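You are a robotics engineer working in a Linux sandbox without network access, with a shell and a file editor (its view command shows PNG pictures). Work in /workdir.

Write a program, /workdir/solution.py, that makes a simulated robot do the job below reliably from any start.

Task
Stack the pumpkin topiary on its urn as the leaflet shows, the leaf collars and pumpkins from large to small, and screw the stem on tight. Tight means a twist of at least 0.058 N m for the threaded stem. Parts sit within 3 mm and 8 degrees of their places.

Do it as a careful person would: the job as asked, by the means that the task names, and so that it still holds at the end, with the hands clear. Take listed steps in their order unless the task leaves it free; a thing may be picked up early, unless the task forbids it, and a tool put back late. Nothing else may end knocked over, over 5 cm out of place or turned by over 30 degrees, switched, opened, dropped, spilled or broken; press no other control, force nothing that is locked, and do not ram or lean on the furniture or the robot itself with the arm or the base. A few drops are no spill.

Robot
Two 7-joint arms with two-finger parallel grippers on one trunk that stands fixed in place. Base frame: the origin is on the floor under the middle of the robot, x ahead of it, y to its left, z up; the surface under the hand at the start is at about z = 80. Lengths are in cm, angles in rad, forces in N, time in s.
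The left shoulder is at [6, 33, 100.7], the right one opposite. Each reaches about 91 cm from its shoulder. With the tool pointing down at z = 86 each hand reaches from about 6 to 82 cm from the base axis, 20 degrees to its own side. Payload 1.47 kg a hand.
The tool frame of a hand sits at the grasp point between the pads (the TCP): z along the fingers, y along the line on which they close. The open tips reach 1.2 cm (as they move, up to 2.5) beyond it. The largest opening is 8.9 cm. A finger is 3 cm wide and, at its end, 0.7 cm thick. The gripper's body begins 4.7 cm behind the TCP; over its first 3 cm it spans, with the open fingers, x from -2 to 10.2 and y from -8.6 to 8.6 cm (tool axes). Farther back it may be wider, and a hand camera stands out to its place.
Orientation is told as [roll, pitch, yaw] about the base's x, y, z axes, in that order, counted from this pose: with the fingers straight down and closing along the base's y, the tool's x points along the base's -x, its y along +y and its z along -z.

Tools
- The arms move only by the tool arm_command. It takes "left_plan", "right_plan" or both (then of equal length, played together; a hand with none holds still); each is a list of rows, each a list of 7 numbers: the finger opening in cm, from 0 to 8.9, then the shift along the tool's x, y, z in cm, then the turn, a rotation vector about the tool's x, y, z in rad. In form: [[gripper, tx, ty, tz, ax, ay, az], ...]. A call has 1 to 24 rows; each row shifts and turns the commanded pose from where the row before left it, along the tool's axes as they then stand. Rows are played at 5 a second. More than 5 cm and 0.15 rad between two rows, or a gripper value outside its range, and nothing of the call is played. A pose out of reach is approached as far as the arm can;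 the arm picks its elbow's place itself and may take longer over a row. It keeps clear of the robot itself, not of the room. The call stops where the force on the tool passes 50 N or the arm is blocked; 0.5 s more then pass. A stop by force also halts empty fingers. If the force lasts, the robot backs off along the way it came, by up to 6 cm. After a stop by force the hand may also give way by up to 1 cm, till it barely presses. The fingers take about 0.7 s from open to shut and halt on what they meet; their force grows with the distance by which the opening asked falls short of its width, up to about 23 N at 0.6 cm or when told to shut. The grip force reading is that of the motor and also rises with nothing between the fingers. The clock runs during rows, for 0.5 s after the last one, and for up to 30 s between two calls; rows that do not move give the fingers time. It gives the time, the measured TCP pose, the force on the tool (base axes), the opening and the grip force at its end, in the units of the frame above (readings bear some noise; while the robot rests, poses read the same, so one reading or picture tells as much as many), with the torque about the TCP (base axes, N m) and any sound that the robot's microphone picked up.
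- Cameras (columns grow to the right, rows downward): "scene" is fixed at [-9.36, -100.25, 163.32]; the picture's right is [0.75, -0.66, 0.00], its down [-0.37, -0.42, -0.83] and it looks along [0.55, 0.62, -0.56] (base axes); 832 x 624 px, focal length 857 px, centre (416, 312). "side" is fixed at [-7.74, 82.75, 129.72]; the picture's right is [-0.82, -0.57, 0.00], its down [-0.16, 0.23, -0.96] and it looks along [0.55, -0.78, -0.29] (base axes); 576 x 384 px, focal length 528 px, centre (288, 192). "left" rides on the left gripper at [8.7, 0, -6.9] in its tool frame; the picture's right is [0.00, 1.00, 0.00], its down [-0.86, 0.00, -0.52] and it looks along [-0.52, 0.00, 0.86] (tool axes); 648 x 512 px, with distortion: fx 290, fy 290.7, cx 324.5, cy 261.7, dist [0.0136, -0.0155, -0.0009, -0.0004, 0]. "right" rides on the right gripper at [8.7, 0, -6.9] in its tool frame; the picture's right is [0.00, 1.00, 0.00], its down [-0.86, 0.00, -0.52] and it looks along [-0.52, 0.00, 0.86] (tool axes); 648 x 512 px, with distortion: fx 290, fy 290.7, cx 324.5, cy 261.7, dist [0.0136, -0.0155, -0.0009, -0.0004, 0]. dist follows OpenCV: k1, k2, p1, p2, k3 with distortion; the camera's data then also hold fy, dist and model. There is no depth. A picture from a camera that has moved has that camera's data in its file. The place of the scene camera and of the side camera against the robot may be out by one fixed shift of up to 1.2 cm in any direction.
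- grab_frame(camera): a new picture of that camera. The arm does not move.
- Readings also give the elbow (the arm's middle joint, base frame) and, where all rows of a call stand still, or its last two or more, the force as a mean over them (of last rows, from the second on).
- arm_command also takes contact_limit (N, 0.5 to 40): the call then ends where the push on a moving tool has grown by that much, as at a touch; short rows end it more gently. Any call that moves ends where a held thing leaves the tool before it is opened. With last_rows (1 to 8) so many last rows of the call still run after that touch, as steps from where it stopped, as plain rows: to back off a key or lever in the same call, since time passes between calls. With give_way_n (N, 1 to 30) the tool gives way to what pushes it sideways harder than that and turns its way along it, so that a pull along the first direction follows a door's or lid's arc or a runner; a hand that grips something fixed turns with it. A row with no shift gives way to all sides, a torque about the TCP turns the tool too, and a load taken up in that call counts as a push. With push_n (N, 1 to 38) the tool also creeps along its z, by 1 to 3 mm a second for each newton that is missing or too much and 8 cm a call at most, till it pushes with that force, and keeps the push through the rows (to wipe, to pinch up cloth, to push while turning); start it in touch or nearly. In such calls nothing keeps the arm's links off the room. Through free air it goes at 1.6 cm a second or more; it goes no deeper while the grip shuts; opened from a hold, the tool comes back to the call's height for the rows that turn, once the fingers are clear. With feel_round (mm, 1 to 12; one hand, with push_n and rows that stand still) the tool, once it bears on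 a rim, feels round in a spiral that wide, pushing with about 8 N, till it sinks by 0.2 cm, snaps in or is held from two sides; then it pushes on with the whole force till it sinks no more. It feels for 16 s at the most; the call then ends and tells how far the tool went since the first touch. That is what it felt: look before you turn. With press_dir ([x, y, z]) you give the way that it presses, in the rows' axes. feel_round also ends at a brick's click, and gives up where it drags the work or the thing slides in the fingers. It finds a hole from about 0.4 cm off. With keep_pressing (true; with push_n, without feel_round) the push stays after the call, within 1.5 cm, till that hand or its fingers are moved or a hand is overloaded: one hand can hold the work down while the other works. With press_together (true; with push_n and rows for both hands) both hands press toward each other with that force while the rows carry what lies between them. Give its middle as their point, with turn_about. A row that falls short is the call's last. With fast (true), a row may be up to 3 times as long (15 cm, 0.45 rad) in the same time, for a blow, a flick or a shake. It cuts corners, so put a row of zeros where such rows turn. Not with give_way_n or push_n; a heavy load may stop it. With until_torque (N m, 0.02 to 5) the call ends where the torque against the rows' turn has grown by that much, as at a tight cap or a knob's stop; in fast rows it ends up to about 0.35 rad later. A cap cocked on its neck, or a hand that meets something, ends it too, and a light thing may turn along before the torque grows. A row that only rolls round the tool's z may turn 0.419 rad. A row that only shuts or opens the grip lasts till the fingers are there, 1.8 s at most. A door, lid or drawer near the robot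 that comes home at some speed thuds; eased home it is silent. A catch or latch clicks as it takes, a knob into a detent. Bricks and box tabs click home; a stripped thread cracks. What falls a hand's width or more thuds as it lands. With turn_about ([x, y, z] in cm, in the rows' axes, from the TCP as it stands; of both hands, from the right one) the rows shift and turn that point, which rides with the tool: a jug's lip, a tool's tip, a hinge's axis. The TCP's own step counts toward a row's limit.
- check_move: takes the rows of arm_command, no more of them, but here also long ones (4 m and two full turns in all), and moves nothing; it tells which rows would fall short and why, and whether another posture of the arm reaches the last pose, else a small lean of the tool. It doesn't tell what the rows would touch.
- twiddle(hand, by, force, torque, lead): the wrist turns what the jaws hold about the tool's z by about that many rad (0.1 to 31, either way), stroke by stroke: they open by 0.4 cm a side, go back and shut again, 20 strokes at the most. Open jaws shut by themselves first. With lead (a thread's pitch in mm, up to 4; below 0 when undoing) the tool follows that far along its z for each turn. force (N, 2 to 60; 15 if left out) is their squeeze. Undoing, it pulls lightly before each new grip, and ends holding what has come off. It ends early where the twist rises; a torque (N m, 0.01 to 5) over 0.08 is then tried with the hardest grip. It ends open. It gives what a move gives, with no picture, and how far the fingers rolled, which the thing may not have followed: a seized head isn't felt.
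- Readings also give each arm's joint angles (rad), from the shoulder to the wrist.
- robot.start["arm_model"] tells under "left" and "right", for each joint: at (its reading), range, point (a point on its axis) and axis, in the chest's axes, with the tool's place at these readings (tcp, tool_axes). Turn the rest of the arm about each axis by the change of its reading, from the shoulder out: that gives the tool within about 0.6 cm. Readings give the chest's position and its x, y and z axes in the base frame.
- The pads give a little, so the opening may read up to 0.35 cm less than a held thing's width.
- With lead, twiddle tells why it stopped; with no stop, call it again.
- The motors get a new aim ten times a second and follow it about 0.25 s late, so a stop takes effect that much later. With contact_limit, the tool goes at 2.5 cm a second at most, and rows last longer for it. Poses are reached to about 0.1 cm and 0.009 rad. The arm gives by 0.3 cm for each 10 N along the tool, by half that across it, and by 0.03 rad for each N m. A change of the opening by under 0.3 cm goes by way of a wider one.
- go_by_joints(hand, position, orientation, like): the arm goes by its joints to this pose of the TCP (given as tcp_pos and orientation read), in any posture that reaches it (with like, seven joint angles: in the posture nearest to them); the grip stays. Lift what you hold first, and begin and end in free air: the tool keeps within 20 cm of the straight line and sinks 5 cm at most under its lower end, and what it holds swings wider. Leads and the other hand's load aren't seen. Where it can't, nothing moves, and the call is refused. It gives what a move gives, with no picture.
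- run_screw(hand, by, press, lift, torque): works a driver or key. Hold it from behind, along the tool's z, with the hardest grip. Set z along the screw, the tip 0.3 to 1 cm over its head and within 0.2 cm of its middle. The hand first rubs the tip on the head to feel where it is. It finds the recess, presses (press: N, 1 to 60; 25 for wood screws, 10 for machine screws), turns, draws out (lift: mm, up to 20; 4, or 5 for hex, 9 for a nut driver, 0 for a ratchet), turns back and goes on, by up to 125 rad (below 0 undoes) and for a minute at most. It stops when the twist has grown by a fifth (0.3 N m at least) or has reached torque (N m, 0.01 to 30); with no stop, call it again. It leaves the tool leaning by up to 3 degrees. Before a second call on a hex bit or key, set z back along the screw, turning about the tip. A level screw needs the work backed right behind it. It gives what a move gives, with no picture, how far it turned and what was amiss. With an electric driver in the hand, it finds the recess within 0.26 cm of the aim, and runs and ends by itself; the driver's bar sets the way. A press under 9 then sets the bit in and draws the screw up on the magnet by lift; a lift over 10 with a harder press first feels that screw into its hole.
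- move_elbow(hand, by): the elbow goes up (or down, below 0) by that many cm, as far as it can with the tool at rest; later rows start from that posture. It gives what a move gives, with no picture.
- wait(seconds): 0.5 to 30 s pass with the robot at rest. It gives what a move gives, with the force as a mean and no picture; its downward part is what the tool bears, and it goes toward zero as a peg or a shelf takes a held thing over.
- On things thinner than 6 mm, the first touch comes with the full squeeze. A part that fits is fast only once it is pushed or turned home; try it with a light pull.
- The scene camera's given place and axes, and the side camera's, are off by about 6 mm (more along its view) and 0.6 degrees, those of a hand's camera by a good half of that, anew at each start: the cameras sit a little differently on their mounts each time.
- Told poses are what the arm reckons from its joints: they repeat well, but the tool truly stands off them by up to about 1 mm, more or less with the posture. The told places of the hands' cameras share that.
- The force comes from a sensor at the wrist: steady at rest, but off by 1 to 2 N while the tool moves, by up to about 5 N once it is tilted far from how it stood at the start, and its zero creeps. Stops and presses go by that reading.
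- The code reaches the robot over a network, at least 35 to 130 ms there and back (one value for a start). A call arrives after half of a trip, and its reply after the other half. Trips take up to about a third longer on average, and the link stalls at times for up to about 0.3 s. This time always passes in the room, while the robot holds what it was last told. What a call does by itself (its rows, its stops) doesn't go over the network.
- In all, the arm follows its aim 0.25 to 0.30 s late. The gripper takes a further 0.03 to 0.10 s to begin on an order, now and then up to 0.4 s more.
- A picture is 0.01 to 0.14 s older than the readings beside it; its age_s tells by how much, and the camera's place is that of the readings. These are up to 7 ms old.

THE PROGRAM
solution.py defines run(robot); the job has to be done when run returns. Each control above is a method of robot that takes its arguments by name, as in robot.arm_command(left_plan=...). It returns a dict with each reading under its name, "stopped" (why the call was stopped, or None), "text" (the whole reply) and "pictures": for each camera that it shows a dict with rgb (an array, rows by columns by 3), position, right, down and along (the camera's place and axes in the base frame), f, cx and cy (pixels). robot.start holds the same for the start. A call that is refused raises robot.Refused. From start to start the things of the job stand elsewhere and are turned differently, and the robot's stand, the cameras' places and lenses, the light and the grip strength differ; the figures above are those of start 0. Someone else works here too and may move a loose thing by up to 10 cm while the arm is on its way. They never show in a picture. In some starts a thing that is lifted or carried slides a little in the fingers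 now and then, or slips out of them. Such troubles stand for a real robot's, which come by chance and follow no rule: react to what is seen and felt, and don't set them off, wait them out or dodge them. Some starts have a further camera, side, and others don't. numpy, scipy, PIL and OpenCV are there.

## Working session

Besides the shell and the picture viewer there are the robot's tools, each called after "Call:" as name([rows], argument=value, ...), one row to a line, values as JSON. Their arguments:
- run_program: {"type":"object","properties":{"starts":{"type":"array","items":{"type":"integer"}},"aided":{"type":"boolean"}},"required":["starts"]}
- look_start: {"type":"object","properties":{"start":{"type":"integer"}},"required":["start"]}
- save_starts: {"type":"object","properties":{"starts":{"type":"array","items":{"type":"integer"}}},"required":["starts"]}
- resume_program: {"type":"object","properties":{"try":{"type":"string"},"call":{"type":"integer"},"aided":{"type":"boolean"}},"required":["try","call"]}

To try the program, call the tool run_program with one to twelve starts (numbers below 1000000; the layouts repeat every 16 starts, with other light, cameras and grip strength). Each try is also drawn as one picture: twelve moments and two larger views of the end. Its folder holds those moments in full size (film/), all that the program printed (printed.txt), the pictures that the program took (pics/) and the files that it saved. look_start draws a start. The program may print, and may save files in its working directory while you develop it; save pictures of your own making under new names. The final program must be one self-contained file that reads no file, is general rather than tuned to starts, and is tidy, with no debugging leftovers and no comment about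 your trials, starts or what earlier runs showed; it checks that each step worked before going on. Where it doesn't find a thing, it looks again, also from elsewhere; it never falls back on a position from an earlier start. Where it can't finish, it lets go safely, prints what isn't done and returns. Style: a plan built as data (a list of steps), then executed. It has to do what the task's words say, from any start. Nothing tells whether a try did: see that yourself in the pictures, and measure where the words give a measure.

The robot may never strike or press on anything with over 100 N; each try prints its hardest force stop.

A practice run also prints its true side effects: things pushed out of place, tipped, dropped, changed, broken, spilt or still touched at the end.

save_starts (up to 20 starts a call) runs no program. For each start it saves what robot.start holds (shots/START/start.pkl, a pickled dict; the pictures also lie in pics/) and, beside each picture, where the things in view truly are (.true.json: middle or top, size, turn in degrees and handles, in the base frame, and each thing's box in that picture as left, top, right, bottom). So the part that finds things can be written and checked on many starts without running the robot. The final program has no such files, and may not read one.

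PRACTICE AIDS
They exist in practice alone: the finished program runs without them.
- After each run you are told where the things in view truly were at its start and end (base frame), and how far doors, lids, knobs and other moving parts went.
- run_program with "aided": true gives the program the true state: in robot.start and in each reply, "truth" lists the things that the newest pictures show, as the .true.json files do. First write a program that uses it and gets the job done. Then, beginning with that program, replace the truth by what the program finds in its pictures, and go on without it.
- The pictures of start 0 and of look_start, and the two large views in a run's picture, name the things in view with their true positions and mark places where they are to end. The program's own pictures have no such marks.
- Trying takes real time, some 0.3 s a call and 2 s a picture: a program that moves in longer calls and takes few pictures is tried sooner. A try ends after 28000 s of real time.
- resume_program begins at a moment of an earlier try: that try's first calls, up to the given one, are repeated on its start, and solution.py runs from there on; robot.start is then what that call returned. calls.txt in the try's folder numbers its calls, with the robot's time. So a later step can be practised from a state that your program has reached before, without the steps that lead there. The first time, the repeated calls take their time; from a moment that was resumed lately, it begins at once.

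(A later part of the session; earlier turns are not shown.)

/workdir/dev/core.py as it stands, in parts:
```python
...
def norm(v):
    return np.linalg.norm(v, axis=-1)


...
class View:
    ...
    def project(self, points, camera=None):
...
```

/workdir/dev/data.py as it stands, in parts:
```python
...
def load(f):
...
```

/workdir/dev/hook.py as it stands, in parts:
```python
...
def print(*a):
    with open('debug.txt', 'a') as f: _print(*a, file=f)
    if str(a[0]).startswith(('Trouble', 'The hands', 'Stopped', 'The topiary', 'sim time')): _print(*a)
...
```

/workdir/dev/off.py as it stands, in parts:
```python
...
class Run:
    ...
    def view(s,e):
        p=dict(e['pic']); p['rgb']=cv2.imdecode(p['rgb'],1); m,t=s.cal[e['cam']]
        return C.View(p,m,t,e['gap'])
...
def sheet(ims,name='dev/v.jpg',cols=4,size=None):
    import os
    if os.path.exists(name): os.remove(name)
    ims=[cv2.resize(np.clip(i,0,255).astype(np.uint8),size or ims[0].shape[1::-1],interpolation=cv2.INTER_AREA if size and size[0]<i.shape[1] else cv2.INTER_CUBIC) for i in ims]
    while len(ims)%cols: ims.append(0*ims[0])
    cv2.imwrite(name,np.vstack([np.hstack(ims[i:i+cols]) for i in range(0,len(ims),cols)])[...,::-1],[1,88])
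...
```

```bash
cd /workdir && cat dev/src/50_calib.py dev/src/55_colour.py dev/src/60_survey.py dev/src/70_fit.py
```

```text
# ---------------------------------------------------------------- the hands' cameras on their mounts

# Straight outline edges of the wide open finger at +y, in the tool frame; the free side is to their right in the picture.
FINGER_EDGES = np.array([
    [[1.521, 4.60, 1.092], [1.521, 4.95, 1.092]], [[1.524, 5.198, 0.80], [1.524, 5.198, -0.35]],
    [[0.800, 5.834, -0.90], [0.805, 5.840, -2.35]], [[-0.90, 4.48, 1.187], [0.90, 4.48, 1.187]],
    [[-1.526, 4.475, -2.20], [-1.524, 4.48, 0.70]], [[-1.53, 4.85, -2.755], [-1.53, 4.65, -2.755]]])


def peak_places(scores, offsets):
    """For each row of scores, the offset of its peak, refined by a parabola, and the peak's height."""
    k = np.clip(scores.argmax(1), 1, scores.shape[1] - 2)
    a, b, c = (scores[np.arange(len(k)), k + d] for d in (-1, 0, 1))
    return offsets[k] + (offsets[1] - offsets[0]) * np.clip(0.5 * (a - c) / np.minimum(a - 2 * b + c, -1e-9), -1, 1), b


def nudged(pose, step):
    return pose @ Pose(np.array(step[:3]), turn(step[3:6]))


def find_mount(views):
    """Where a hand's camera sits in the tool frame, from the outline of the open fingers. None if that isn't seen."""
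    view, grey = views[0], np.mean([v.rgb.mean(2) for v in views], 0)
    edges = np.concatenate([FINGER_EDGES, FINGER_EDGES[:, ::-1] * [1, -1, 1]])
    share = np.linspace(0, 1, 8)[:, None]
    points = (edges[:, None, 0] * (1 - share) + edges[:, None, 1] * share).reshape(-1, 3)
    ahead = points + 0.01 * np.repeat(unit(edges[:, 1] - edges[:, 0]), 8, 0)
    outward = unit(view.project(ahead, MOUNT) - view.project(points, MOUNT))[:, ::-1] * [1, -1]

    steps = np.arange(-1.44, 1.45, 0.12)
    shifts = np.stack(np.meshgrid(steps, steps, steps), -1).reshape(-1, 1, 3)
    blurred, pixels = cv2.GaussianBlur(np.log(grey + 10), (0, 0), 2), view.project(points - shifts, MOUNT)
    contrast = sample(blurred, pixels + 3 * outward) - sample(blurred, pixels - 3 * outward)
    mount = MOUNT.shifted(shifts[contrast.mean(1).argmax(), 0])

    smooth = cv2.GaussianBlur(grey, (0, 0), 0.8)
    for reach in (6, 3, 2, 2):
        offsets, pixels = np.arange(-reach - 1, reach + 1.01, 0.25), view.project(points, mount)
        profile = sample(smooth, pixels[:, None] + offsets[:, None] * outward[:, None])
        found, strength = peak_places(profile[:, 8:] - profile[:, :-8], offsets[4:-4])
        seen, targets = view.inside(pixels, 4) & (strength > 4), pixels + found[:, None] * outward

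        def misses(step):
            pose = nudged(mount, step)
            off = ((view.project(points, pose) - targets) * outward).sum(1)
            return np.concatenate([(off + step[6]) * seen, [step[6]], 15 * turn_vector(MOUNT.R.T @ pose.R)])
        fit = least_squares(misses, np.zeros(7), loss="soft_l1", f_scale=0.25)
        mount = nudged(mount, fit.x)
    return mount if (seen & (np.abs(fit.fun[:len(seen)]) < 0.6)).mean() > 0.8 else None


# ---------------------------------------------------------------- colours

# Mean and spread of (log brightness, log red/green, log green/blue), counted from the tone of the boards.
PALETTE = (
    ("wood", (-0.8, 0.19, 0.035), (0.35, 0.02, 0.035)),
    ("wood", (-0.8, 0.153, -0.028), (0.35, 0.018, 0.026)),
    ("wood", (-0.65, 0.11, -0.082), (0.3, 0.02, 0.025)),
    ("wood", (-0.35, 0.055, -0.14), (0.2, 0.03, 0.028)),
    ("board", (-0.25, 0.0, 0.0), (0.35, 0.018, 0.024)),
    ("felt", (-0.15, 0.28, -0.19), (0.35, 0.03, 0.025)),
    ("felt", (0.1, -0.1, -0.08), (0.35, 0.016, 0.018)),
    ("felt", (-0.5, 0.185, 0.27), (0.35, 0.025, 0.035)),
    ("paper", (0.0, -0.11, -0.24), (0.35, 0.025, 0.03)),
    ("crate", (-1.5, 0.01, -0.17), (0.4, 0.04, 0.04)),
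    ("crate", (-1.45, 0.07, -0.11), (0.25, 0.03, 0.035)),
    ("moss", (-0.7, -0.14, 0.09), (0.35, 0.022, 0.035)),
    ("green", (-0.45, -0.32, -0.16), (0.4, 0.04, 0.035)),
    ("white", (-0.05, -0.065, -0.105), (0.35, 0.02, 0.028)),
    ("teal", (-0.7, -0.8, -0.31), (0.4, 0.16, 0.045)),
    ("brown", (-0.65, 0.125, 0.055), (0.4, 0.018, 0.026)),
    ("orange", (-1.0, 0.52, 0.37), (0.45, 0.09, 0.11)),
    ("red", (-1.0, 0.65, -0.1), (0.45, 0.18, 0.06)),
    ("twine", (-0.55, 0.082, 0.11), (0.38, 0.018, 0.028)),
    ("bark", (-1.2, 0.01, -0.08), (0.33, 0.028, 0.036)),
)
GROUND = ("wood", "board", "felt")
LOOK_ALIKE = {"white": ("white", "felt"), "bark": ("bark", "crate")}
BOARD_OVER_WOOD = (-0.16, 0.02)


def tones_of(rgb, blur):
    logs = np.log(cv2.GaussianBlur(rgb, (0, 0), blur) + 4)
    return np.stack([logs.mean(-1), logs[..., 0] - logs[..., 1], logs[..., 1] - logs[..., 2]], -1)


def colour_shares(tones):
    """For each colour of the palette, how likely it is that these tones show it."""
    odds, channels = {}, cv2.split(tones)
    for name, mean, spread in PALETTE:
        apart = 1 + sum(((channel - m) / s) ** 2 for channel, m, s in zip(channels, mean, spread)) / 6
        odds[name] = odds.get(name, 0) + 1 / (math.prod(spread) * np.square(np.square(apart)))
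    total = sum(odds.values()) + 6
    return {name: (255 * value / total).astype(np.uint8) for name, value in odds.items()}


def find_board_tone(views):
    """The tone of the boards in one camera's pictures: the tan cluster that is brighter than the table."""
    places = grid_points(np.arange(42, 78, 0.5), np.arange(-58, 28, 0.5), BOARD_Z)
    tones = np.vstack([sample(tones_of(view.rgb, 1.5), view.project(places))[view.sees(places)] for view in views])
    table = np.median(tones[tones[:, 1] > np.median(tones[:, 1])], 0)
    tones = tones[tones[:, 0] > table[0] + 0.1]
    tone = table[1:] + BOARD_OVER_WOOD
    for reach in (0.07, 0.05, 0.04, 0.03, 0.03):
        near = tones[norm(tones[:, 1:] - tone) < reach]
        if len(near) < 300:
            return None
        tone = np.median(near[:, 1:], 0)
    return np.array([np.percentile(near[:, 0], 75), *tone], np.float32)
# ---------------------------------------------------------------- finding things from above

def ring_mean(image, inner, outer):
    """At each cell of a map, the mean over a ring round it."""
    reach = np.arange(-int(outer / MAP_STEP), int(outer / MAP_STEP) + 1) * MAP_STEP
    apart = np.hypot(reach[:, None], reach)
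    kernel = ((apart >= inner) & (apart <= outer)).astype(np.float32)
    return cv2.filter2D(image, -1, kernel / kernel.sum(), borderType=cv2.BORDER_REPLICATE)


class Overlay:
    """Views laid over each other on a level plane; the steeper a view, the more it counts."""

    def __init__(self, views, z):
        places = grid_points(MAP_XS, MAP_YS, z)
        self.views, self.z = views, z
        self.pixels = [view.project(places).astype(np.float32) for view in views]
        self.weights = np.array([view.sees(places) * unit(view.camera.p - places)[..., 2] ** 6 for view in views], np.float32)

    def layers(self, image_of):
        return np.array([cv2.remap(image_of(view), pixels, None, cv2.INTER_LINEAR) for view, pixels in zip(self.views, self.pixels)])

    def mean(self, layers):
        return (layers * self.weights).sum(0) / (self.weights.sum(0) + 0.003)

    def share(self, *colours):
        return self.mean(self.layers(lambda view: view.share(*colours)))

    def darkness(self, core, inner, outer):
        """How much darker a spot is than the ring round it."""
        light = self.layers(lambda view: view.tones[..., 0])
        return self.mean(np.array([np.clip(ring_mean(one, inner, outer) - ring_mean(one, 0, core), -1, 1) for one in light]))


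def likeness(overlay, part):
    """A map of how much each place looks like the middle of this part, from 0 to about 1."""
    own, ground = overlay.share(part.colour), overlay.share(*GROUND)
    if part.kind == "urn":
        return ring_mean(own, 0, 4.2) * (1 - ring_mean(own, 4.4, 5.5))
    if part.kind == "collar":
        hub = ring_mean(overlay.share("twine"), 0.5, 1.3) + 0.3 * np.clip(overlay.darkness(0.3, 0.6, 1.1), 0, 1)
        return np.sqrt(np.maximum(hub * ring_mean(own, 1.7, 0.7 * part.radius), 0))
    if part.kind == "pumpkin":
        around = ring_mean(ground + overlay.share("brown", "orange", "red"), 1.4 * part.radius, 2.2 * part.radius)
        return ring_mean(own, 0.3, 0.9 * part.radius) * (1 - ring_mean(own, 1.2 * part.radius, 1.7 * part.radius)) * around
    dark = np.clip(overlay.darkness(0.7, 1.5, 2.5) / 0.5, 0, 1)
    return ring_mean(own, 0, 0.8) * (0.4 + 0.6 * dark) * ring_mean(ground, 2.0, 4.5)


def spot(views, parts, count=3):
    """For each part, the places that look most like it as (likeness, place), the best first."""
    heights = {"urn": (MOSS_Z,), "collar": (81.5, 82.3), "pumpkin": (82.3, 83.4), "stem": (81.5, 82.3, 83.4)}
    overlays = {z: Overlay(views, z) for z in {z for part in parts for z in heights[part.kind]}}
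    found = {}
    for part in parts:
        zs = heights[part.kind]
        scores = np.array([likeness(overlays[z], part) for z in zs])
        found[part] = []
        for _ in range(count):
            k, i, j = np.unravel_index(scores.argmax(), scores.shape)
            found[part].append((float(scores[k, i, j]), np.array([MAP_XS[i], MAP_YS[j], zs[k]])))
            scores[:, np.hypot(MAP_XS[:, None] - MAP_XS[i], MAP_YS - MAP_YS[j]) < part.radius + 2] = 0
    return found


LEAFLET_RISE = 1.75
CLUTTER_HEIGHT = 15.0
TALLEST = 28.0


def map_room(views, places):
    """Maps of the height of the floor, of where it is bare, and of how high things on it may stand.
    Whatever is neither ground nor one of the job's things, at their places, is taken to be in the way."""
    cells = grid_points(MAP_XS[::4], MAP_YS[::4], TABLE_Z)
    overlay = Overlay(views, TABLE_Z + 0.4)
    ground, wood, felt, paper = (cv2.blur(overlay.share(*colours), (5, 5))[::4, ::4]
                                 for colours in (GROUND + ("brown",), ("wood", "brown", "board"), ("felt",), ("paper",)))
    loose = np.any([norm((cells - place)[..., :2]) < 1.3 * part.radius + 1.5 for part, place in places.items()], 0)

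    def tidied(mask, speck, hole):
        mask = cv2.morphologyEx(mask.astype(np.uint8), cv2.MORPH_OPEN, np.ones((speck, speck)))
        return cv2.morphologyEx(mask, cv2.MORPH_CLOSE, np.ones((hole, hole))) > 0

    taken = tidied((ground < 0.55) & ~loose & (cells[..., 0] > NEAR_X), 3, 7)
    leaflet = ndimage.binary_opening(tidied(taken & (paper > 0.5), 3, 11), np.ones((1, 21)))
    heights = np.where(taken, CLUTTER_HEIGHT, 0.0)
    depth = np.cumsum(ndimage.binary_dilation(leaflet) & taken, 0)
    on_slope = ndimage.binary_dilation(leaflet, iterations=3) & (heights > 0)
    heights[on_slope] = np.minimum(1 + LEAFLET_RISE * ndimage.maximum_filter(depth, (1, 5)), TALLEST)[on_slope]
    heights[cells[..., 0] > FAR_X] = TALLEST
    floor = np.full((len(MAP_XS), len(MAP_YS)), TABLE_Z)
    tan = tidied(Overlay(views, BOARD_Z).share("board") > 0.4, 5, 5)
    for contour in cv2.findContours(tan.astype(np.uint8), cv2.RETR_EXTERNAL, cv2.CHAIN_APPROX_SIMPLE)[0]:
        if cv2.contourArea(contour) * MAP_STEP ** 2 > 60:
            middle, size, angle = cv2.minAreaRect(contour)
            cv2.fillConvexPoly(floor, np.int32(np.rint(cv2.boxPoints((middle, np.add(size, 1), angle)))), BOARD_Z)
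    bare = ((floor[::4, ::4] > TABLE_Z) | (wood > 0.45) | (loose & (felt < 0.5))) & (heights == 0)
    return floor, bare, TABLE_Z + heights


# ---------------------------------------------------------------- measuring things from close by

def profile_of(part):
    """(radius, height) along the side of a pumpkin, the stem or a collar's hub, from the bottom up."""
    if part.kind == "collar":
        return np.array([(1.3, -0.3), (1.3, 0.0), (1.3, 0.3), (1.3, 0.6), (1.27, 0.78), (1.0, 0.8)])
    if part.kind == "stem":
        return np.array([(0.8, -1.7), (0.98, -1.69), (0.95, -1.45), (0.8, -0.9), (0.72, -0.2), (0.7, 0.6), (0.75, 1.3),
                         (0.78, 1.69), (0.6, 1.7)])
    angles = np.linspace(-1.75, 1.75, 19)
    return np.stack([part.radius * (0.42 + 0.55 * np.cos(angles)), part.height / 2 * np.sin(angles)], -1)


def silhouette(part):
    """A trace that gives the points where a camera's sight grazes the part, and the normals there."""
    profile, outward = profile_of(part), circle(1, count=36)[1]
    slope = unit(unit(np.diff(profile, axis=0, prepend=profile[:1])) + unit(np.diff(profile, axis=0, append=profile[-1:])))
    mesh = np.stack([profile[:, :1, None] * outward + profile[:, 1:, None] * UP,
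                     slope[:, 1:, None] * outward - slope[:, :1, None] * UP], 2)

    def trace(eye):
        facing = ((eye - mesh[:, :, 0]) * mesh[:, :, 1]).sum(-1)
        grazed = []
        for a, b, at, to in ((facing[:-1], facing[1:], mesh[:-1], mesh[1:]),
                             (facing, np.roll(facing, 1, 1), mesh, np.roll(mesh, 1, 1))):
            turns = a * b < 0
            grazed.append(at[turns] + (a / (a - b + 1e-12))[turns, None, None] * (to - at)[turns])
        return np.concatenate(grazed).transpose(1, 0, 2)
    return trace


def rim(radius, z):
    """A trace of a circle on a top face, which shows only from above."""
    points, outward = circle(radius, z, max(20, int(12 * radius)))
    return lambda eye: (points, outward) if unit(eye - z * UP)[2] > 0.4 else (points[:0], outward[:0])


def traced(view, pose, trace):
    """The trace's points that the camera sees, their pixels, and the outward directions in the picture."""
    points, normals = trace(pose.inverse().apply(view.camera.p))
    seen = view.sees(pose.apply(points))
    pixels = view.project(pose.apply(points[seen]))
    return points[seen], pixels, unit(view.project(pose.apply(points[seen] + 0.01 * normals[seen])) - pixels)


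def colour_edge(*colours):
    """An edge is scored from the pixels just inside and just outside it; this one by where these colours end."""
    def score(view, inner, outer):
        image = view.share(*colours)
        return sample(image, inner) - sample(image, outer)
    return score


def hole_edge(view, inner, outer):
    return np.tanh((sample(view.tones, outer) - sample(view.tones, inner))[..., 0] / 0.6)


def body_edge(*colours):
    """Any step in tone, and more so where these colours end."""
    def score(view, inner, outer):
        contrast = norm((sample(view.tones, outer) - sample(view.tones, inner)) / (0.5, 0.09, 0.15))
        return 0.6 * np.tanh(contrast) + 0.4 * colour_edge(*colours)(view, inner, outer)
    return score


def colours_of(part):
    """The colours that the gripped body of a part may show."""
    return ("twine",) if part.kind == "collar" else LOOK_ALIKE.get(part.colour, (part.colour,))


def outlines_of(part):
    """What a thing shows from most sides, as pairs of a trace and its edge."""
    if part.kind == "urn":
        return [(rim(MOSS_RADIUS, 0), colour_edge("moss")), (rim(4.88, -0.2), body_edge("white", "paper", "felt"))]
    return [(silhouette(part), body_edge(*colours_of(part)))]


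def search(views, pose, shifts, outlines, width):
    """The mean edge score of the outlines, each a trace and its edge, for each shift of the pose."""
    total, count = np.zeros(len(shifts)), 0
    for view in views:
        for trace, edge in outlines:
            points, _, outward = traced(view, pose, trace)
            pixels = view.project(pose.apply(points) + shifts[:, None])
            total += edge(view, pixels - width * outward, pixels + width * outward).sum(1)
            count += len(points)
    return total / max(count, 1)


def settle(views, pose, outlines, stiffness, reaches=(6, 4, 3, 2)):
    """Fits the pose to the edges near its outlines. Stiffness holds back shifts along x, y, z and tilts.
    Gives the pose and, for each outline, the share of it that lies on an edge."""
    first = pose
    for reach in reaches:
        offsets, marks = np.arange(-reach - 0.5, reach + 0.6, 0.5), []
        for kind, (trace, edge) in enumerate(outlines):
            for view in views:
                points, pixels, outward = traced(view, pose, trace)
                along = pixels[:, None] + offsets[:, None] * outward[:, None]
                found, strength = peak_places(edge(view, along - 1.5 * outward[:, None], along + 1.5 * outward[:, None]), offsets)
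                marks.append((view, points, outward, pixels + found[:, None] * outward, np.clip(2.5 * strength - 0.25, 0, 1), kind))

        def moved(step):
            return Pose(pose.p + step[:3], pose.R @ turn([*step[3:5], 0]))

        def misses(step, weighted=True):
            now = moved(step)
            return [(((view.project(now.apply(points)) - targets) * outward).sum(1) + step[5 + kind]) * (weight if weighted else 1)
                    for view, points, outward, targets, weight, kind in marks]

        def costs(step):
            now = moved(step)
            drift = np.concatenate([now.p - first.p, turn_vector(first.R.T @ now.R)[:2]]) * np.array(stiffness)[[0, 1, 2, 3, 3]]
            return np.concatenate([m / (1 + (m / reach * 2) ** 2) ** 0.35 for m in misses(step)] + [drift, 2 * step[5:]])
        step = least_squares(costs, np.zeros(5 + len(outlines)), max_nfev=8).x
        on_edge = [(np.abs(miss) < 2) * mark[4] for miss, mark in zip(misses(step, False), marks)]
        pose = moved(step)
    shares = [np.concatenate(on_edge[k * len(views):(k + 1) * len(views)]) for k in range(len(outlines))]
    return pose, [share.sum() / max(len(share), 15) for share in shares]


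def hole_darkness(views, middles, axes):
    """How plainly a hole shows at each of these places, each with its axis."""
    total = np.zeros(len(middles))
    side = unit(np.cross(axes, (0.8, 0.6, 0.01)))
    ring = np.einsum("ka,nab->nkb", circle(HOLE_RADIUS, count=12)[0][:, :2], np.stack([side, np.cross(axes, side)], 1))
    for view in views:
        inner, outer = (view.project(middles[:, None] + size * ring) for size in (0.55, 1.5))
        facing = (unit(view.camera.p - middles) * axes).sum(-1)
        total += np.sort(hole_edge(view, inner, outer), 1)[:, 1:7].mean(1) * (facing > 0.3) * view.sees(middles)
    return total / len(views)


def shows_at(views, part, pose):
    """Whether the part's outline shows at this pose, and better there than round about."""
    shifts = lattice(3, 0.25, [0])
    scores = search(views, pose, shifts, outlines_of(part), 2.5)
    return scores[norm(shifts) < 0.4].max() > max(0.35, scores[norm(shifts) > 1].max())


def measure_urn(views, place):
    outlines = outlines_of(URN)
    pose, shifts = Pose(np.array([*place[:2], MOSS_Z]), np.eye(3)), lattice(11.1, 0.3, [0])
    pose = pose.shifted(shifts[search(views, pose, shifts, outlines, 2.5).argmax()])
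    pose, shares = settle(views, pose, outlines, (0, 0, 5, 1000), (3, 2, 2))
    return Pose(np.array([*pose.p[:2], MOSS_Z]), np.eye(3)), np.mean(shares)


def measure_collar(views, part, place):
    tops = np.array([*place[:2], 0]) + lattice(1.35, 0.15, np.arange(81.4, 83.1, 0.25))
    top = tops[hole_darkness(views, tops, np.tile(UP, (len(tops), 1))).argmax()]
    outlines = [(rim(HOLE_RADIUS, 0), hole_edge), (rim(HUB_RADIUS - 0.1, 0), colour_edge("twine"))]
    pose, (share, _) = settle(views, Pose(top, np.eye(3)), outlines, (0, 0, 0, 1000), (3, 2))

    leaves = np.vstack([circle(r, -LEAF_DEPTH, int(14 * r))[0] for r in np.arange(1.8, part.radius + 0.2, 0.22)])
    images = [cv2.GaussianBlur(np.dstack([view.share(part.colour), view.unblocked * (1 - view.share("twine"))]), (0, 0), 1.5)
              for view in views]
    best = np.zeros(3)
    for reach, step in ((0.42, 0.06), (0.06, 0.015)):
        tries = best + lattice(reach, step, np.arange(-1, 2) * step * 2)
        points = pose.p + (leaves - tries[:, None, 2:] * UP) @ turn(tries * (1, 1, 0)).transpose(0, 2, 1)
        leaf, seen = np.moveaxis([sample(image, view.project(points)) for view, image in zip(views, images)], -1, 0)
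        seen = seen ** 4
        mean = (leaf * seen).sum(0) / (seen.sum(0) + 1e-3)
        best = tries[((seen * (leaf - mean) ** 2).sum((0, 2)) / (seen * (leaf - mean.mean()) ** 2 + 1e-6).sum((0, 2))).argmin()]
    return Pose(pose.p, turn(best * (1, 1, 0))).backed(part.height / 2), share * min(1, 3 * mean.mean())


def measure_pumpkin(views, part, place):
    body, = outlines_of(part)
    pose, shifts = Pose(np.array([*place[:2], TABLE_Z + part.height / 2]), np.eye(3)), lattice(1.5, 0.3, [0, 0.45, 0.9])
    pose = pose.shifted(shifts[search(views, pose, shifts, [body], 6).argmax()])
    pose, (share,) = settle(views, pose, [body], (0, 0, 0, 30), (8, 5))
    depth = 0.82 * part.height / 2
    axes = np.vstack([circle(math.sin(tilt), math.cos(tilt), int(1 + 120 * math.sin(tilt)))[0] for tilt in np.arange(0, 1.3, 0.05)])
    darkness = hole_darkness(views, pose.p + depth * axes, axes)
    if darkness.max() > 0.3:
        pose = Pose(pose.p, frame_along(axes[darkness.argmax()]))
        pose, (share, _) = settle(views, pose, [body, (rim(HOLE_RADIUS, depth), hole_edge)], (0, 0, 0, 0), (4, 3, 3))
    else:
        fits = [settle(views, Pose(pose.p, frame_along(axis)), [body], (0, 0, 0, 3)) for axis in circle(0.92, 0.39, 6)[0]]
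        pose, (share,) = max(fits, key=lambda fit: fit[1])
        pose = Pose(pose.p, frame_along(pose.axis * np.sign(pose.axis[2])))
    inside = pose.p + circle(0.55 * part.radius, count=12)[0]
    filling = np.mean([sample(view.share(*colours_of(part)), view.project(inside)) for view in views])
    return pose, share * min(1, 2.5 * filling)


def measure_stem(views, place):
    body, = outlines_of(STEM)
    standing = [(Pose(np.array([*place[:2], TABLE_Z + 1.7]), np.eye(3)), [body, (rim(0.78, 1.7), body[1])], 15)]
    lying = [(Pose(np.array([*place[:2], TABLE_Z + 0.9]), frame_along(axis)), [body], 10) for axis in circle(1, -0.06, 16)[0]]
    shifts, tries = lattice(1.8, 0.2, [0, BOARD_Z - TABLE_Z]), []
    for pose, outlines, stiffness in standing + lying:
        scores = search(views, pose, shifts, outlines, 3)
        tries.append((scores.max(), pose.shifted(shifts[scores.argmax()]), outlines, stiffness))
    tries = tries[:1] + sorted(tries[1:], key=lambda one: -one[0])[:4]
    fits = [settle(views, pose, outlines, (0, 0, 10, stiffness), (4, 3, 2)) for _, pose, outlines, stiffness in tries]
    pose, shares = max(fits, key=lambda fit: fit[1][0])
    return pose, shares[0]


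def measure(views, part, place):
    """The pose of a part's middle, with z along its hole, and how well that fits the pictures, from 0 to 1."""
    if part.kind == "urn":
        return measure_urn(views, place)
    if part.kind == "stem":
        return measure_stem(views, place)
    return (measure_collar if part.kind == "collar" else measure_pumpkin)(views, part, place)
```

```bash
cd /workdir && cat dev/hook.py dev/exp_head.py dev/exp_leaf_head.py dev/exp_first.py dev/exp_leaf.py dev/t1.py
```

```text
# ======== development hooks (not in the final program)
import pickle as _pk, time as _tm, sys as _sys
np.set_printoptions(precision=2, suppress=True, linewidth=200)
_SHORT = {URN: 'urn', LARGE_COLLAR: 'cL', LARGE_PUMPKIN: 'pL', MIDDLE_COLLAR: 'cM', MIDDLE_PUMPKIN: 'pM', SMALL_COLLAR: 'cS', SMALL_PUMPKIN: 'pS', STEM: 'stem'}
_T, _LOG, _STACK, _N = {}, [], [], [0]
_print = print
def print(*a):
    with open('debug.txt', 'a') as f: _print(*a, file=f)
    if str(a[0]).startswith(('Trouble', 'The hands', 'Stopped', 'The topiary', 'sim time')): _print(*a)
def _tname(t):
    if t['name'] == 'leaf collar': return {8.4: 'cL', 6.8: 'cM', 5.7: 'cS'}[t['size'][0]]
    return {'large topiary pumpkin': 'pL', 'middle-sized topiary pumpkin': 'pM', 'small topiary pumpkin': 'pS', 'threaded stem': 'stem', 'topiary urn': 'urn'}.get(t['name'])
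class _Spy:
    def __init__(s, r): s.r = r; s.start = r.start; s.Refused = r.Refused; s.t = 0; s.see(r.start)
    def see(s, d):
        for t in d.get('truth') or []:
            if _tname(t):
                n = _tname(t); _T[n] = t
    def __getattr__(s, k):
        def f(**a):
            _N[0] += 1; d = getattr(s.r, k)(**a); s.see(d); s.t = d.get('time', s.t)
            if k != 'grab_frame' and ((d.get('stopped') and not (_T and 'turn_about' in a)) or 'feel_round' in a or 'sound' in d['text'] or 'thud' in d['text']):
                h = a.get('hand') or ('left' if 'left_plan' in a else 'right')
                ex = [l for l in d['text'].split('\n') if l and not l.startswith(('left_', 'right_', 'time', 'chest', 'stopped', 'left joints', 'right joints'))]
                print(f'    #{_N[0]} {_STACK[-1] if _STACK else ""} {k} {"FEEL" if "feel_round" in a else ""} stop={str(d["stopped"]).replace("the force on the tool changed by as much as", "LIMIT")[:60]} z={d[h+"_tcp_pos"][2]:.2f} F={np.array(d[h+"_force"])} Tz={d[h+"_wrist_torque"][2]} gap={d[h+"_finger_gap"]}', str(ex)[:260])
            return d
        return f
_look = Hand.look
def _look2(s):
    v = _look(s); p = dict(v.picture)
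    _LOG.append(dict(tag='/'.join(_STACK), n=_N[0], cam=s.name, pic=p, T=dict(_T), gap=s.gap, mount=s.mount and (s.mount.p, s.mount.R), tone=s.board_tone,
                     part=s.part and _SHORT[s.part], held=s.part and (s.held.p.copy(), s.held.R), poses={_SHORT[k]: (x.p, x.R) for k, x in s.rig.space.poses.items()}))
    if s.part and _T:
        t = _T[_SHORT[s.part]]; d = np.array(t['centre']) - (v.tool @ s.held).p
        print(f'    #{_N[0]} HELD {_SHORT[s.part]} true-thought {d} in tool {v.tool.R.T @ d} tilt {t["tilt"]} gap {s.gap}; urn true-thought {np.array(_T["urn"]["centre"][:2]) - s.rig.space.poses[URN].p[:2]}')
    return v
Hand.look = _look2
def _wrap(name):
    f = getattr(Job, name)
    def g(s, *a, **k):
        _STACK.append(name + ''.join(' ' + _SHORT[x] for x in a if isinstance(x, Part)))
        try: return f(s, *a, **k)
        finally: _STACK.pop()
    setattr(Job, name, g)
for _n in [n for n, f in vars(Job).items() if callable(f) and not n.startswith('_') and n not in ('has_room', 'set_pose', 'take_over', 'likely_places', 'neighbours')]: _wrap(_n)
PLAN = [(t, *[getattr(Job, x.__name__) if callable(x) else x for x in a]) for t, *a in PLAN]
_take = Job.take
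def _take2(s, part, grasp):
    _take(s, part, grasp)
    if _T: grasp.take.hand.look()
Job.take = _take2
_swing = Hand.swing
def _swing2(s, angle, twist, press=0):
    r = _swing(s, angle, twist, press); _N.append(0)
    if _T and (r or press or len(_N) > 35 or len(_N) == 2):
        s.rig.robot.grab_frame(camera='scene'); u, t = _T['urn'], _T['stem']
        print(f"    #{_N[0]} swing {len(_N) - 1} {np.degrees(angle):.0f} {twist} {r and r[8:17]} z {s.pose.p[2]:.2f} gap {s.gap} urn {u['centre'][:2]} y{u['yaw']:.0f} stem z {t['centre'][2]} rel {(u['yaw'] - t['yaw']) % 360:.0f}")
    return r
Hand.swing = _swing2
_find_way = Hand.find_way
def _find_way2(s, goal):
    t0 = _tm.process_time(); w = _find_way(s, goal)
    if s.part and w: print(f'    #{_N[0]} carry', s.pose.p, *[s.arm.pose(q).p for q in w], 'top %.0f' % max(s.arm.pose(q).p[2] for q in np.linspace(w[0], w[max(0, len(w) - 2)], 12)), 'dq %.1f' % np.abs(goal - s.q).max(), f'{_tm.process_time() - t0:.1f}s')
    return w
Hand.find_way = _find_way2
_measure = measure
def measure(views, part, place):
    pose, fit = _measure(views, part, place); t = _T.get(_SHORT[part])
    print(f'  #{_N[0]} measured {_SHORT[part]} {pose.p} tilt {np.degrees(angle_between(pose.axis, UP)):.0f} fit {fit:.2f}', f'| err {pose.p - t["centre"]} tilt {t["tilt"]}' if t else '')
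    return pose, fit
def _show(name):
    f = globals()[name]
    def g(*a):
        t0 = _tm.process_time(); r = f(*a)
        print(f'  {name}', r and f'{r.take.hand.name} lean {r.lean} cost {r.take.cost:.1f}+{r.put.cost:.1f} to {r.put.poses[2].p}' if isinstance(r, Grasp) or not r else '', f'{_tm.process_time() - t0:.1f}s'); return r
    globals()[name] = g
_show('threading_grasp'); _show('moving_grasp')
_shows_at = shows_at
def shows_at(views, part, pose):
    r = _shows_at(views, part, pose); sh = lattice(3, 0.25, [0]); sc = search(views, pose, sh, outlines_of(part), 2.5); t = _T.get(_SHORT[part])
    print(f'    #{_N[0]} shows {_STACK[-1].split()[0]} {_SHORT[part]} {r} {sc[norm(sh) < .4].max():.2f}/{sc[norm(sh) > 1].max():.2f}', f'true off {norm((pose.p - t["centre"])[:2 if part is URN else 3]):.1f}' if t else ''); return r
_fit_on = Job.fit_on
def _fit_on2(s, part, fasten):
    _pk.dump(dict(n=_N[0], cal={k: ((h.mount.p, h.mount.R), h.board_tone) for k, h in s.hands.items()}, room=(s.space.floor, s.space.bare, s.space.distance), stacked=len(s.stacked),
                  poses={_SHORT[k]: (x.p, x.R) for k, x in s.space.poses.items()}, start={k: s.robot.start[k] for k in ('arm_model', 'chest position', 'chest axes')}), open(f'state_{_SHORT[part]}.pkl', 'wb'))
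    print(f'== {_SHORT[part]} begins after call {_N[0]}')
    return _fit_on(s, part, fasten)
PLAN = [(t, *[_fit_on2 if x is _fit_on else x for x in a]) for t, *a in PLAN]
def _resume(spy):
    import json; d = _pk.load(open(json.load(open('/workdir/dev/resume.json')), 'rb'))
    spy.start = dict(spy.start, **d['start']); job = Job(spy); inv = {v: k for k, v in _SHORT.items()}; _N[0] = d['n']
    for k, h in job.hands.items(): h.mount, h.board_tone, h.asked_gap = Pose(*d['cal'][k][0]), d['cal'][k][1], h.gap
    k = GRID_SHAPE[0] - len(d['room'][1]); job.space.floor, job.space.bare, job.space.distance = [np.concatenate([np.repeat(m[:1], k * f, 0), m]) for m, f in zip(d['room'], (4, 1, 1))]; job.stacked = list(STACK[:d['stacked']])
    job.space.poses = {inv[k]: Pose(*v) for k, v in d['poses'].items()}
    for _, step, *a in PLAN[2 + d['stacked']:]: step(job, *a)
_run = run
def run(robot):
    spy = _Spy(robot)
    try: (_resume if spy.start['time'] > 1 else _run)(spy)
    finally:
        print('sim time', spy.t, 'calls', _N[0], 'pics', len(_LOG), 'cpu %.0f' % _tm.process_time())
        for e in _LOG: e['pic']['rgb'] = cv2.imencode('.png', e['pic']['rgb'])[1]
        _pk.dump(_LOG, open('log.pkl', 'wb'))

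def _resume(spy):
    import json; d = _pk.load(open(json.load(open('/workdir/dev/resume.json')), 'rb'))
    spy.start = dict(spy.start, **d['start']); job = Job(spy); inv = {v: k for k, v in _SHORT.items()}; _N[0] = d['n']
    for k, h in job.hands.items(): h.mount, h.board_tone, h.asked_gap = Pose(*d['cal'][k][0]), d['cal'][k][1], h.gap
    k = GRID_SHAPE[0] - len(d['room'][1]); job.space.floor, job.space.bare, job.space.distance = [np.concatenate([np.repeat(m[:1], k * f, 0), m]) for m, f in zip(d['room'], (4, 1, 1))]; job.stacked = list(STACK[:d['stacked']])
    job.space.poses = {inv[k]: Pose(*v) for k, v in d['poses'].items()}
    experiment(job, spy)

def _resume(spy):
    import json; d = _pk.load(open(json.load(open('/workdir/dev/resume.json')), 'rb'))
    spy.start = dict(spy.start, **d['start']); job = Job(spy); inv = {v: k for k, v in _SHORT.items()}; _N[0] = d['n']
    for k, h in job.hands.items(): h.mount, h.board_tone, h.asked_gap = Pose(*d['cal'][k][0]), d['cal'][k][1], h.gap
    k = GRID_SHAPE[0] - len(d['room'][1]); job.space.floor, job.space.bare, job.space.distance = [np.concatenate([np.repeat(m[:1], k * f, 0), m]) for m, f in zip(d['room'], (4, 1, 1))]; job.stacked = list(STACK[:d['stacked']])
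    job.space.poses = {inv[k]: Pose(*v) for k, v in d['poses'].items()}
    experiment(job, spy)
def leaf(job, tag, near=(51, -52)):
    d = job.robot.grab_frame(camera='scene'); L = [t for t in d['truth'] if t['name'].startswith('fabric')]
    t = min(L, key=lambda t: norm(np.array(t['centre'][:2]) - near)); c = _T['cL']
    print('LEAF', tag, t['centre'], np.array([v for k, v in t.items() if 'corner' in k][0])[:, 2] if any('corner' in k for k in t) else t, 'collar', c['centre'], c['tilt'], c['yaw'])
    return t, d['pictures']['scene']
def grasp_only(job, part, grasp):
    hand, (away, near, at) = grasp.take.hand, grasp.take.poses
    hand.grip(opening_for(part)); job.take_over(grasp.take)
    hand.go(near, shift=1.0, contact_limit=6); hand.move(at, shift=0.4, contact_limit=5)
    return hand, at
def lf(job, near):
    d = job.robot.grab_frame(camera='scene'); L = [t for t in d['truth'] if t['name'].startswith('fabric')]
    return min(L, key=lambda t: norm(np.array(t['centre'][:2]) - near))
def tell(job, tag, near):
    t = lf(job, near); c = _T['cL']; o = np.array(t['own_corners'])
    print('sim time' if tag[0] == '!' else '', tag, 'HOOK' if t['top_z'] > 80.7 else 'free', t['centre'], t['top_z'], 'yaw %.0f' % np.degrees(math.atan2(*(o[0] + o[3] - o[1] - o[2])[1::-1])), o[:, 2], 'collar', c['centre'], c['tilt']); return t
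def rotated(pose, point, vec):
    R = turn(vec); return Pose(point + R @ (pose.p - point), R @ pose.R)

def _leaves(job):
    d = job.robot.grab_frame(camera='scene'); return [np.array(t['centre']) for t in d['truth'] if t['name'].startswith('fabric')]
def _first(job):
    part = LARGE_COLLAR
    for k in range(1):
        pose = job.locate(part); g = threading_grasp(job.hands.values(), part, pose) or moving_grasp(job.hands.values(), part, pose, 0)
        hand = g.take.hand; grip = hand.grip
        def grip2(gap): f = hand.reading('force'); grip(gap); gap or print('sim time forces', f, hand.reading('force'), 'lean', g.lean)
        hand.grip = grip2
        job.take(part, g)
        job.set_down(setting_route(hand, part, g.lean))
PLAN = [PLAN[0], ('x', _first)]

def _resume(spy):
    import json; d = _pk.load(open(json.load(open('/workdir/dev/resume.json')), 'rb'))
    spy.start = dict(spy.start, **d['start']); job = Job(spy); inv = {v: k for k, v in _SHORT.items()}; _N[0] = d['n']
    for k, h in job.hands.items(): h.mount, h.board_tone, h.asked_gap = Pose(*d['cal'][k][0]), d['cal'][k][1], h.gap
    k = GRID_SHAPE[0] - len(d['room'][1]); job.space.floor, job.space.bare, job.space.distance = [np.concatenate([np.repeat(m[:1], k * f, 0), m]) for m, f in zip(d['room'], (4, 1, 1))]; job.stacked = list(STACK[:d['stacked']])
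    job.space.poses = {inv[k]: Pose(*v) for k, v in d['poses'].items()}
    experiment(job, spy)
def leaf(job, tag, near=(51, -52)):
    d = job.robot.grab_frame(camera='scene'); L = [t for t in d['truth'] if t['name'].startswith('fabric')]
    t = min(L, key=lambda t: norm(np.array(t['centre'][:2]) - near)); c = _T['cL']
    print('LEAF', tag, t['centre'], np.array([v for k, v in t.items() if 'corner' in k][0])[:, 2] if any('corner' in k for k in t) else t, 'collar', c['centre'], c['tilt'], c['yaw'])
    return t, d['pictures']['scene']
def grasp_only(job, part, grasp):
    hand, (away, near, at) = grasp.take.hand, grasp.take.poses
    hand.grip(opening_for(part)); job.take_over(grasp.take)
    hand.go(near, shift=1.0, contact_limit=6); hand.move(at, shift=0.4, contact_limit=5)
    return hand, at
def lf(job, near):
    d = job.robot.grab_frame(camera='scene'); L = [t for t in d['truth'] if t['name'].startswith('fabric')]
    return min(L, key=lambda t: norm(np.array(t['centre'][:2]) - near))
def tell(job, tag, near):
    t = lf(job, near); c = _T['cL']; o = np.array(t['own_corners'])
    print('sim time' if tag[0] == '!' else '', tag, 'HOOK' if t['top_z'] > 80.7 else 'free', t['centre'], t['top_z'], 'yaw %.0f' % np.degrees(math.atan2(*(o[0] + o[3] - o[1] - o[2])[1::-1])), o[:, 2], 'collar', c['centre'], c['tilt']); return t
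def rotated(pose, point, vec):
    R = turn(vec); return Pose(point + R @ (pose.p - point), R @ pose.R)
def experiment(job, spy):
    part = LARGE_COLLAR
    pose = job.locate(part); g = moving_grasp(job.hands.values(), part, pose, 0); near = pose.p[:2] + (0, -6)
    hand, at = grasp_only(job, part, g); hand.grip(0)
    tell(job, 'start', near); low = unit(pose.axis * (1, 1, 0)); print('low', low, 'tool x', at.R[:, 0])
    edge = np.array([*(pose.p + 4.8 * low)[:2], 80.2]); axis = np.cross(UP, low)
    for rnd in range(3):
        for a in (0.1, 0.3, 0.6, 0.9, 1.1):
            hand.go(rotated(at, edge, a * axis).shifted((0.3 + 0.3 * a) * UP), shift=0.5); tell(job, f'tilt {a}', near)
        p = hand.pose
        for z in (1, 2.5):
            hand.go(p.shifted(z * UP), shift=0.3); t = tell(job, f'up {z}', near)
        if t['top_z'] > 80.7:
            d = hand.pose.R.T @ UP
            hand.play([[0, *(2 * d).tolist(), 0, 0, 0], [0, *(-2 * d).tolist(), 0, 0, 0]] * 4); t = tell(job, 'bob', near)
        hand.go(at.shifted(4 * UP), shift=1); tell(job, 'level', near)
        hand.go(at.shifted(0.1 * UP), shift=0.25); hand.grip(3.2); hand.go(at, shift=0.1); tell(job, 'put', near); hand.grip(0)
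import sys,pickle; sys.path.insert(0,'/workdir/dev')
from off import *
r=Run(sys.argv[1]); ims=[]
for e in r.L[int(sys.argv[2]):]:
    v=r.view(e); p=np.array(e['T']['cL']['centre'])+(0,-2,-1); c=v.project(p); h=int(min(190,290*7.5/C.norm(p-v.camera.p))); x,y=int(np.clip(c[0],h*5//4,648-h*5//4)),int(np.clip(c[1],h,512-h))
    ims.append(255*(v.rgb[y-h:y+h,x-h*5//4:x+h*5//4]/255)**0.75); print(e['n'],e['cam'],end='; ')
sheet(ims,cols=4,size=(450,360))
```

```bash
cd /workdir && ls runs | tail -40 && ls shots | head -30 && python3 - <<'E'
import json,glob
for s in (12,13):
    for f in glob.glob(f'shots/{s}/**/*scene*.true.json',recursive=True):
        d=json.load(open(f)); d=d if isinstance(d,list) else d.get('things',d)
        for t in d:
            if 'fabric' in t['name'] or 'collar' in t['name'] or 'board' in t['name']: print(s,t)
E
```

```text
018_start42
018_start44
018_start46
019_start44
020_start44
021_start44
022_start44
023_start44
024_start44
025_start44
026_start44
027_start44
028_start44
029_start48
029_start54
029_start56
029_start57
029_start59
029_start60
030_start57
031_start49
031_start50
031_start51
031_start53
031_start61
031_start63
032_start61
033_start61
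034_start49
035_start108
035_start109
035_start44
035_start61
035_start76
035_start77
035_start92
035_start93
036_start60
037_start60
038_start60
0
1
10
11
12
13
14
15
2
3
4
5
6
7
8
9
12 {'name': 'leaf collar', 'centre': [71.2, -40.2, 81.3], 'size': [8.4, 9.7, 1.6], 'yaw': -81.0, 'tilt': 10, 'foot_top_z': [79.7, 82.8], 'box': [376, 116, 439, 145]}
12 {'name': 'leaf collar', 'centre': [49.1, -20.6, 81.1], 'size': [6.8, 7.8, 1.6], 'yaw': -9.0, 'tilt': 10, 'foot_top_z': [79.7, 82.6], 'box': [494, 227, 549, 267]}
12 {'name': 'leaf collar', 'centre': [51.6, -39.9, 81.4], 'size': [5.7, 6.5, 1.6], 'yaw': -55.0, 'tilt': 18, 'foot_top_z': [79.4, 83.5], 'box': [513, 141, 551, 164]}
12 {'name': 'topiary collar board', 'centre': [62.6, -26.8, 80.4], 'size': [24.0, 23.0, 0.9], 'yaw': -89.0, 'tilt': 0, 'foot_top_z': [80.0, 80.9], 'box': [335, 134, 533, 276]}
12 {'name': 'topiary pumpkin board', 'centre': [61.1, 22.6, 80.4], 'size': [19.0, 20.0, 0.9], 'yaw': -96.0, 'tilt': 0, 'foot_top_z': [80.0, 80.9], 'box': [197, 409, 446, 624]}
13 {'name': 'leaf collar', 'centre': [51.9, -45.0, 81.2], 'size': [8.4, 9.7, 1.6], 'yaw': -28.0, 'tilt': 10, 'foot_top_z': [79.4, 83.0], 'box': [528, 486, 594, 558]}
13 {'name': 'leaf collar', 'centre': [66.2, -9.3, 80.8], 'size': [6.8, 7.8, 1.6], 'yaw': -13.0, 'tilt': 0, 'foot_top_z': [80.0, 81.6], 'box': [482, 303, 525, 333]}
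13 {'name': 'leaf collar', 'centre': [45.6, -24.5, 81.4], 'size': [5.7, 6.5, 1.6], 'yaw': 44.0, 'tilt': 15, 'foot_top_z': [79.5, 83.2], 'box': [424, 406, 465, 444]}
13 {'name': 'topiary pumpkin board', 'centre': [56.0, 17.6, 80.4], 'size': [19.0, 20.0, 0.9], 'yaw': -87.0, 'tilt': 0, 'foot_top_z': [80.0, 80.9], 'box': [325, 206, 452, 294]}
13 {'name': 'topiary collar board', 'centre': [58.8, -30.6, 80.4], 'size': [24.0, 23.0, 0.9], 'yaw': -87.0, 'tilt': 0, 'foot_top_z': [80.0, 80.9], 'box': [435, 342, 652, 523]}
```

```bash
cd /workdir && cat dev/off.py | head -60; python3 dev/t1.py 038_start60 0 2>&1 | tail -3
```

```text
import sys,pickle,re; sys.path.insert(0,'/workdir/dev')
import numpy as np, cv2, core as C
np.set_printoptions(precision=2,suppress=True,linewidth=200)
PN={'urn':C.URN,'cL':C.LARGE_COLLAR,'pL':C.LARGE_PUMPKIN,'cM':C.MIDDLE_COLLAR,'pM':C.MIDDLE_PUMPKIN,'cS':C.SMALL_COLLAR,'pS':C.SMALL_PUMPKIN,'stem':C.STEM}
NP={v:k for k,v in PN.items()}
class R:
    class Refused(Exception): pass
class Run:
    def __init__(s,run):
        s.run=run; s.L=pickle.load(open(f'/workdir/runs/{run}/log.pkl','rb')); s.start=int(re.search(r'start(\d+)',run).group(1))
        s.cal={}
        for e in s.L:
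            if e['mount'] and e['tone'] is not None: s.cal[e['cam']]=(C.Pose(*e['mount']),e['tone'])
        for k in C.HANDS:
            if k not in s.cal:
                vs=[C.View(dict(e['pic'],rgb=cv2.imdecode(e['pic']['rgb'],1)),C.MOUNT) for e in s.pick('^survey') if e['cam']==k]
                s.cal[k]=(C.find_mount(vs) or C.find_mount(vs[-2:]),C.find_board_tone(vs))
    def view(s,e):
        p=dict(e['pic']); p['rgb']=cv2.imdecode(p['rgb'],1); m,t=s.cal[e['cam']]
        return C.View(p,m,t,e['gap'])
    def pick(s,pat): return [e for e in s.L if re.search(pat,e['tag'])]
    def job(s,n=None):
        r=R(); r.start=dict(pickle.load(open(f'/workdir/shots/{s.start%16}/start.pkl','rb')))
        j=C.Job(r)
        for k,h in j.hands.items():
            h.mount,h.board_tone=s.cal[k]; r.start[k+'_joint angles']=[-0.01,-0.71,-0.24,2.12,-0.16,1.71,-2.46]
        s.sv=[s.view(e) for e in s.pick('^survey')]
        j.notice(s.sv,j.loose)
        j.space.set_room(*C.map_room(s.sv,{p:x.p for p,x in j.space.poses.items()}))
        if n:
            e=[e for e in s.L if e['n']>=n][0]; j.space.poses={PN[k]:C.Pose(*v) for k,v in e['poses'].items()}
        return j
def sheet(ims,name='dev/v.jpg',cols=4,size=None):
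    import os
    if os.path.exists(name): os.remove(name)
    ims=[cv2.resize(np.clip(i,0,255).astype(np.uint8),size or ims[0].shape[1::-1],interpolation=cv2.INTER_AREA if size and size[0]<i.shape[1] else cv2.INTER_CUBIC) for i in ims]
    while len(ims)%cols: ims.append(0*ims[0])
    cv2.imwrite(name,np.vstack([np.hstack(ims[i:i+cols]) for i in range(0,len(ims),cols)])[...,::-1],[1,88])
def room_picture(j,sv):
    ov=C.Overlay(sv,80.5); im=np.dstack([ov.mean(ov.layers(lambda v:np.ascontiguousarray(v.rgb[...,k]))) for k in range(3)])
    im=np.clip(im*1.3,0,255).astype(np.uint8); im=cv2.resize(im,None,fx=2,fy=2)
    for m,col in ((j.space.floor>80.1,(0,255,0)),(j.space.distance[:,:,2]<0,(255,0,0)),(j.space.distance[:,:,17]<0,(255,0,255)),(j.space.bare,(0,200,255))):
        m=cv2.resize(m.astype(np.uint8),im.shape[1::-1],interpolation=cv2.INTER_NEAREST)
        cv2.drawContours(im,cv2.findContours(m,cv2.RETR_LIST,cv2.CHAIN_APPROX_NONE)[0],-1,col,1)
    return im[::-1,::-1]
    view, grey = views[0], np.mean([v.rgb.mean(2) for v in views], 0)
                 ~~~~~^^^
IndexError: list index out of range
```

```bash
cd /workdir && python3 - <<'E'
import sys; sys.path.insert(0,'dev')
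from off import *
ims=[]
for run in ('029_start60','031_start61'):
    r=Run(run)
    L=[e for e in r.L if 'cL' in e['tag']][:4]
    for e in L:
        v=r.view(e); p=np.array(e['T']['cL']['centre'])+(0,-2,-1); c=v.project(p); h=int(min(200,290*9/C.norm(p-v.camera.p))); x,y=int(np.clip(c[0],h*5//4,648-h*5//4)),int(np.clip(c[1],h,512-h))
        ims.append(255*(v.rgb[y-h:y+h,x-h*5//4:x+h*5//4]/255)**0.75); print(e['n'],e['tag'])
sheet(ims,cols=4,size=(500,400))
E
cat runs/035_start76/debug.txt | tail -20; cat runs/033_start61/debug.txt | tail -40
```

```text
66 fit_on cL/pick_up cL/locate cL/inspect cL/close_views cL
68 fit_on cL/pick_up cL/locate cL/inspect cL/close_views cL
70 fit_on cL/pick_up cL/locate cL/inspect cL/close_views cL
73 fit_on cL/pick_up cL/take cL
58 fit_on cL/pick_up cL/locate cL/inspect cL/close_views cL
60 fit_on cL/pick_up cL/locate cL/inspect cL/close_views cL
62 fit_on cL/pick_up cL/locate cL/inspect cL/close_views cL
65 fit_on cL/pick_up cL/stand_aside cL/take cL
  #55 measured cL [ 71.2 -40.2  81.2] tilt 8 fit 1.00 | err [-0.  -0.  -0.1] tilt 10
  threading_grasp None 0.0s
  moving_grasp right lean 0.0 cost 1.9+1.7 to [ 65.   -24.    84.09] 1.0s
    #58 shows take cL True 0.84/0.48 true off 0.1
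sim time forces [-0.2  0.4 -0.2] [-0.2  0.7  0. ] lean 0.0
    #64 HELD cL true-thought [-0.01  0.02  0.03] in tool [ 0.03 -0.01 -0.03] tilt 10 gap 2.6; urn true-thought [0.25 0.15]
    #64 carry [ 71.37 -41.37  90.52] [ 65.   -29.    91.09] top 91 dq 0.5 0.0s
    #67 set_down arm_command  stop=stopped in row 8 (right hand): LIMIT was asked; the commande z=83.96 F=[-0.4  0.7  0.1] Tz=0.0 gap=2.6 []
The topiary is stacked and its stem is tight.
sim time 109.7 calls 69 pics 13 cpu 7
  #62 measured cL [ 51.99 -45.06  81.18] tilt 9 fit 1.00 | err [ 0.09 -0.06 -0.02] tilt 10
  moving_grasp right lean 0.0 cost 1.9+1.8 to [ 61.   -29.    83.79] 1.3s
LEAF start [51.5, -51.3, 80.0] [80. 80. 80. 80.] collar [51.9, -45.0, 81.2] 10 -28.0
LEAF down [51.5, -51.3, 80.0] [80. 80. 80. 80.] collar [51.9, -45.0, 81.2] 10 -28.0
[-0.2  0.1  0.7]
LEAF grip 3.4 [51.5, -51.3, 80.0] [80. 80. 80. 80.] collar [51.9, -45.0, 81.2] 10 -28.0
[-0.5  0.2  0.5] 3.43
LEAF grip 2.9 [51.5, -51.3, 80.0] [80. 80. 80. 80.] collar [51.9, -45.0, 81.2] 10 -28.0
[-0.5  0.1  0.5] 2.9
LEAF grip 2.55 [51.5, -51.4, 80.0] [80. 80. 80. 80.] collar [52.1, -45.0, 81.2] 10 -28.0
[-0.7  0.1  0.5] 2.61
LEAF grip 0 [51.5, -51.4, 80.0] [80. 80. 80. 80.] collar [52.1, -45.0, 81.2] 10 -28.0
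[-0.6  0.1  0.5] 2.61
LEAF up 0.2 [51.5, -51.4, 80.0] [80. 80. 80. 80.] collar [51.8, -45.2, 81.3] 10 -28.0
LEAF up 0.5 [51.5, -51.4, 80.0] [80. 80. 80. 80.] collar [52.0, -45.1, 81.6] 10 -28.0
LEAF up 1 [51.5, -51.4, 80.0] [80. 80. 80. 80.] collar [51.9, -45.2, 82.2] 10 -28.0
LEAF up 2 [51.5, -51.4, 80.0] [80. 80. 80. 80.] collar [51.9, -45.2, 83.1] 10 -28.0
LEAF waited [51.5, -51.4, 80.0] [80. 80. 80. 80.] collar [51.9, -45.2, 83.1] 10 -28.0
LEAF twist 1 [51.5, -51.4, 80.0] [80. 80. 80. 80.] collar [51.9, -45.2, 83.0] 10 -28.0
LEAF twist -1 [51.5, -51.4, 80.0] [80. 80. 80. 80.] collar [51.9, -45.2, 83.1] 10 -28.0
LEAF bob 1 [51.5, -51.4, 80.0] [80. 80. 80. 80.] collar [51.9, -45.2, 83.1] 10 -28.0
LEAF bob 3 [51.5, -51.4, 80.0] [80. 80. 80. 80.] collar [51.9, -45.2, 83.1] 10 -28.0
LEAF down again [51.5, -51.4, 80.0] [80. 80. 80. 80.] collar [51.9, -45.2, 81.2] 10 -28.0
LEAF up again [51.3, -51.1, 80.7] [82.1 80.7 80.  80.1] collar [51.9, -45.2, 83.1] 10 -28.0
sim time 141.7 calls 100 pics 5 cpu 4
```

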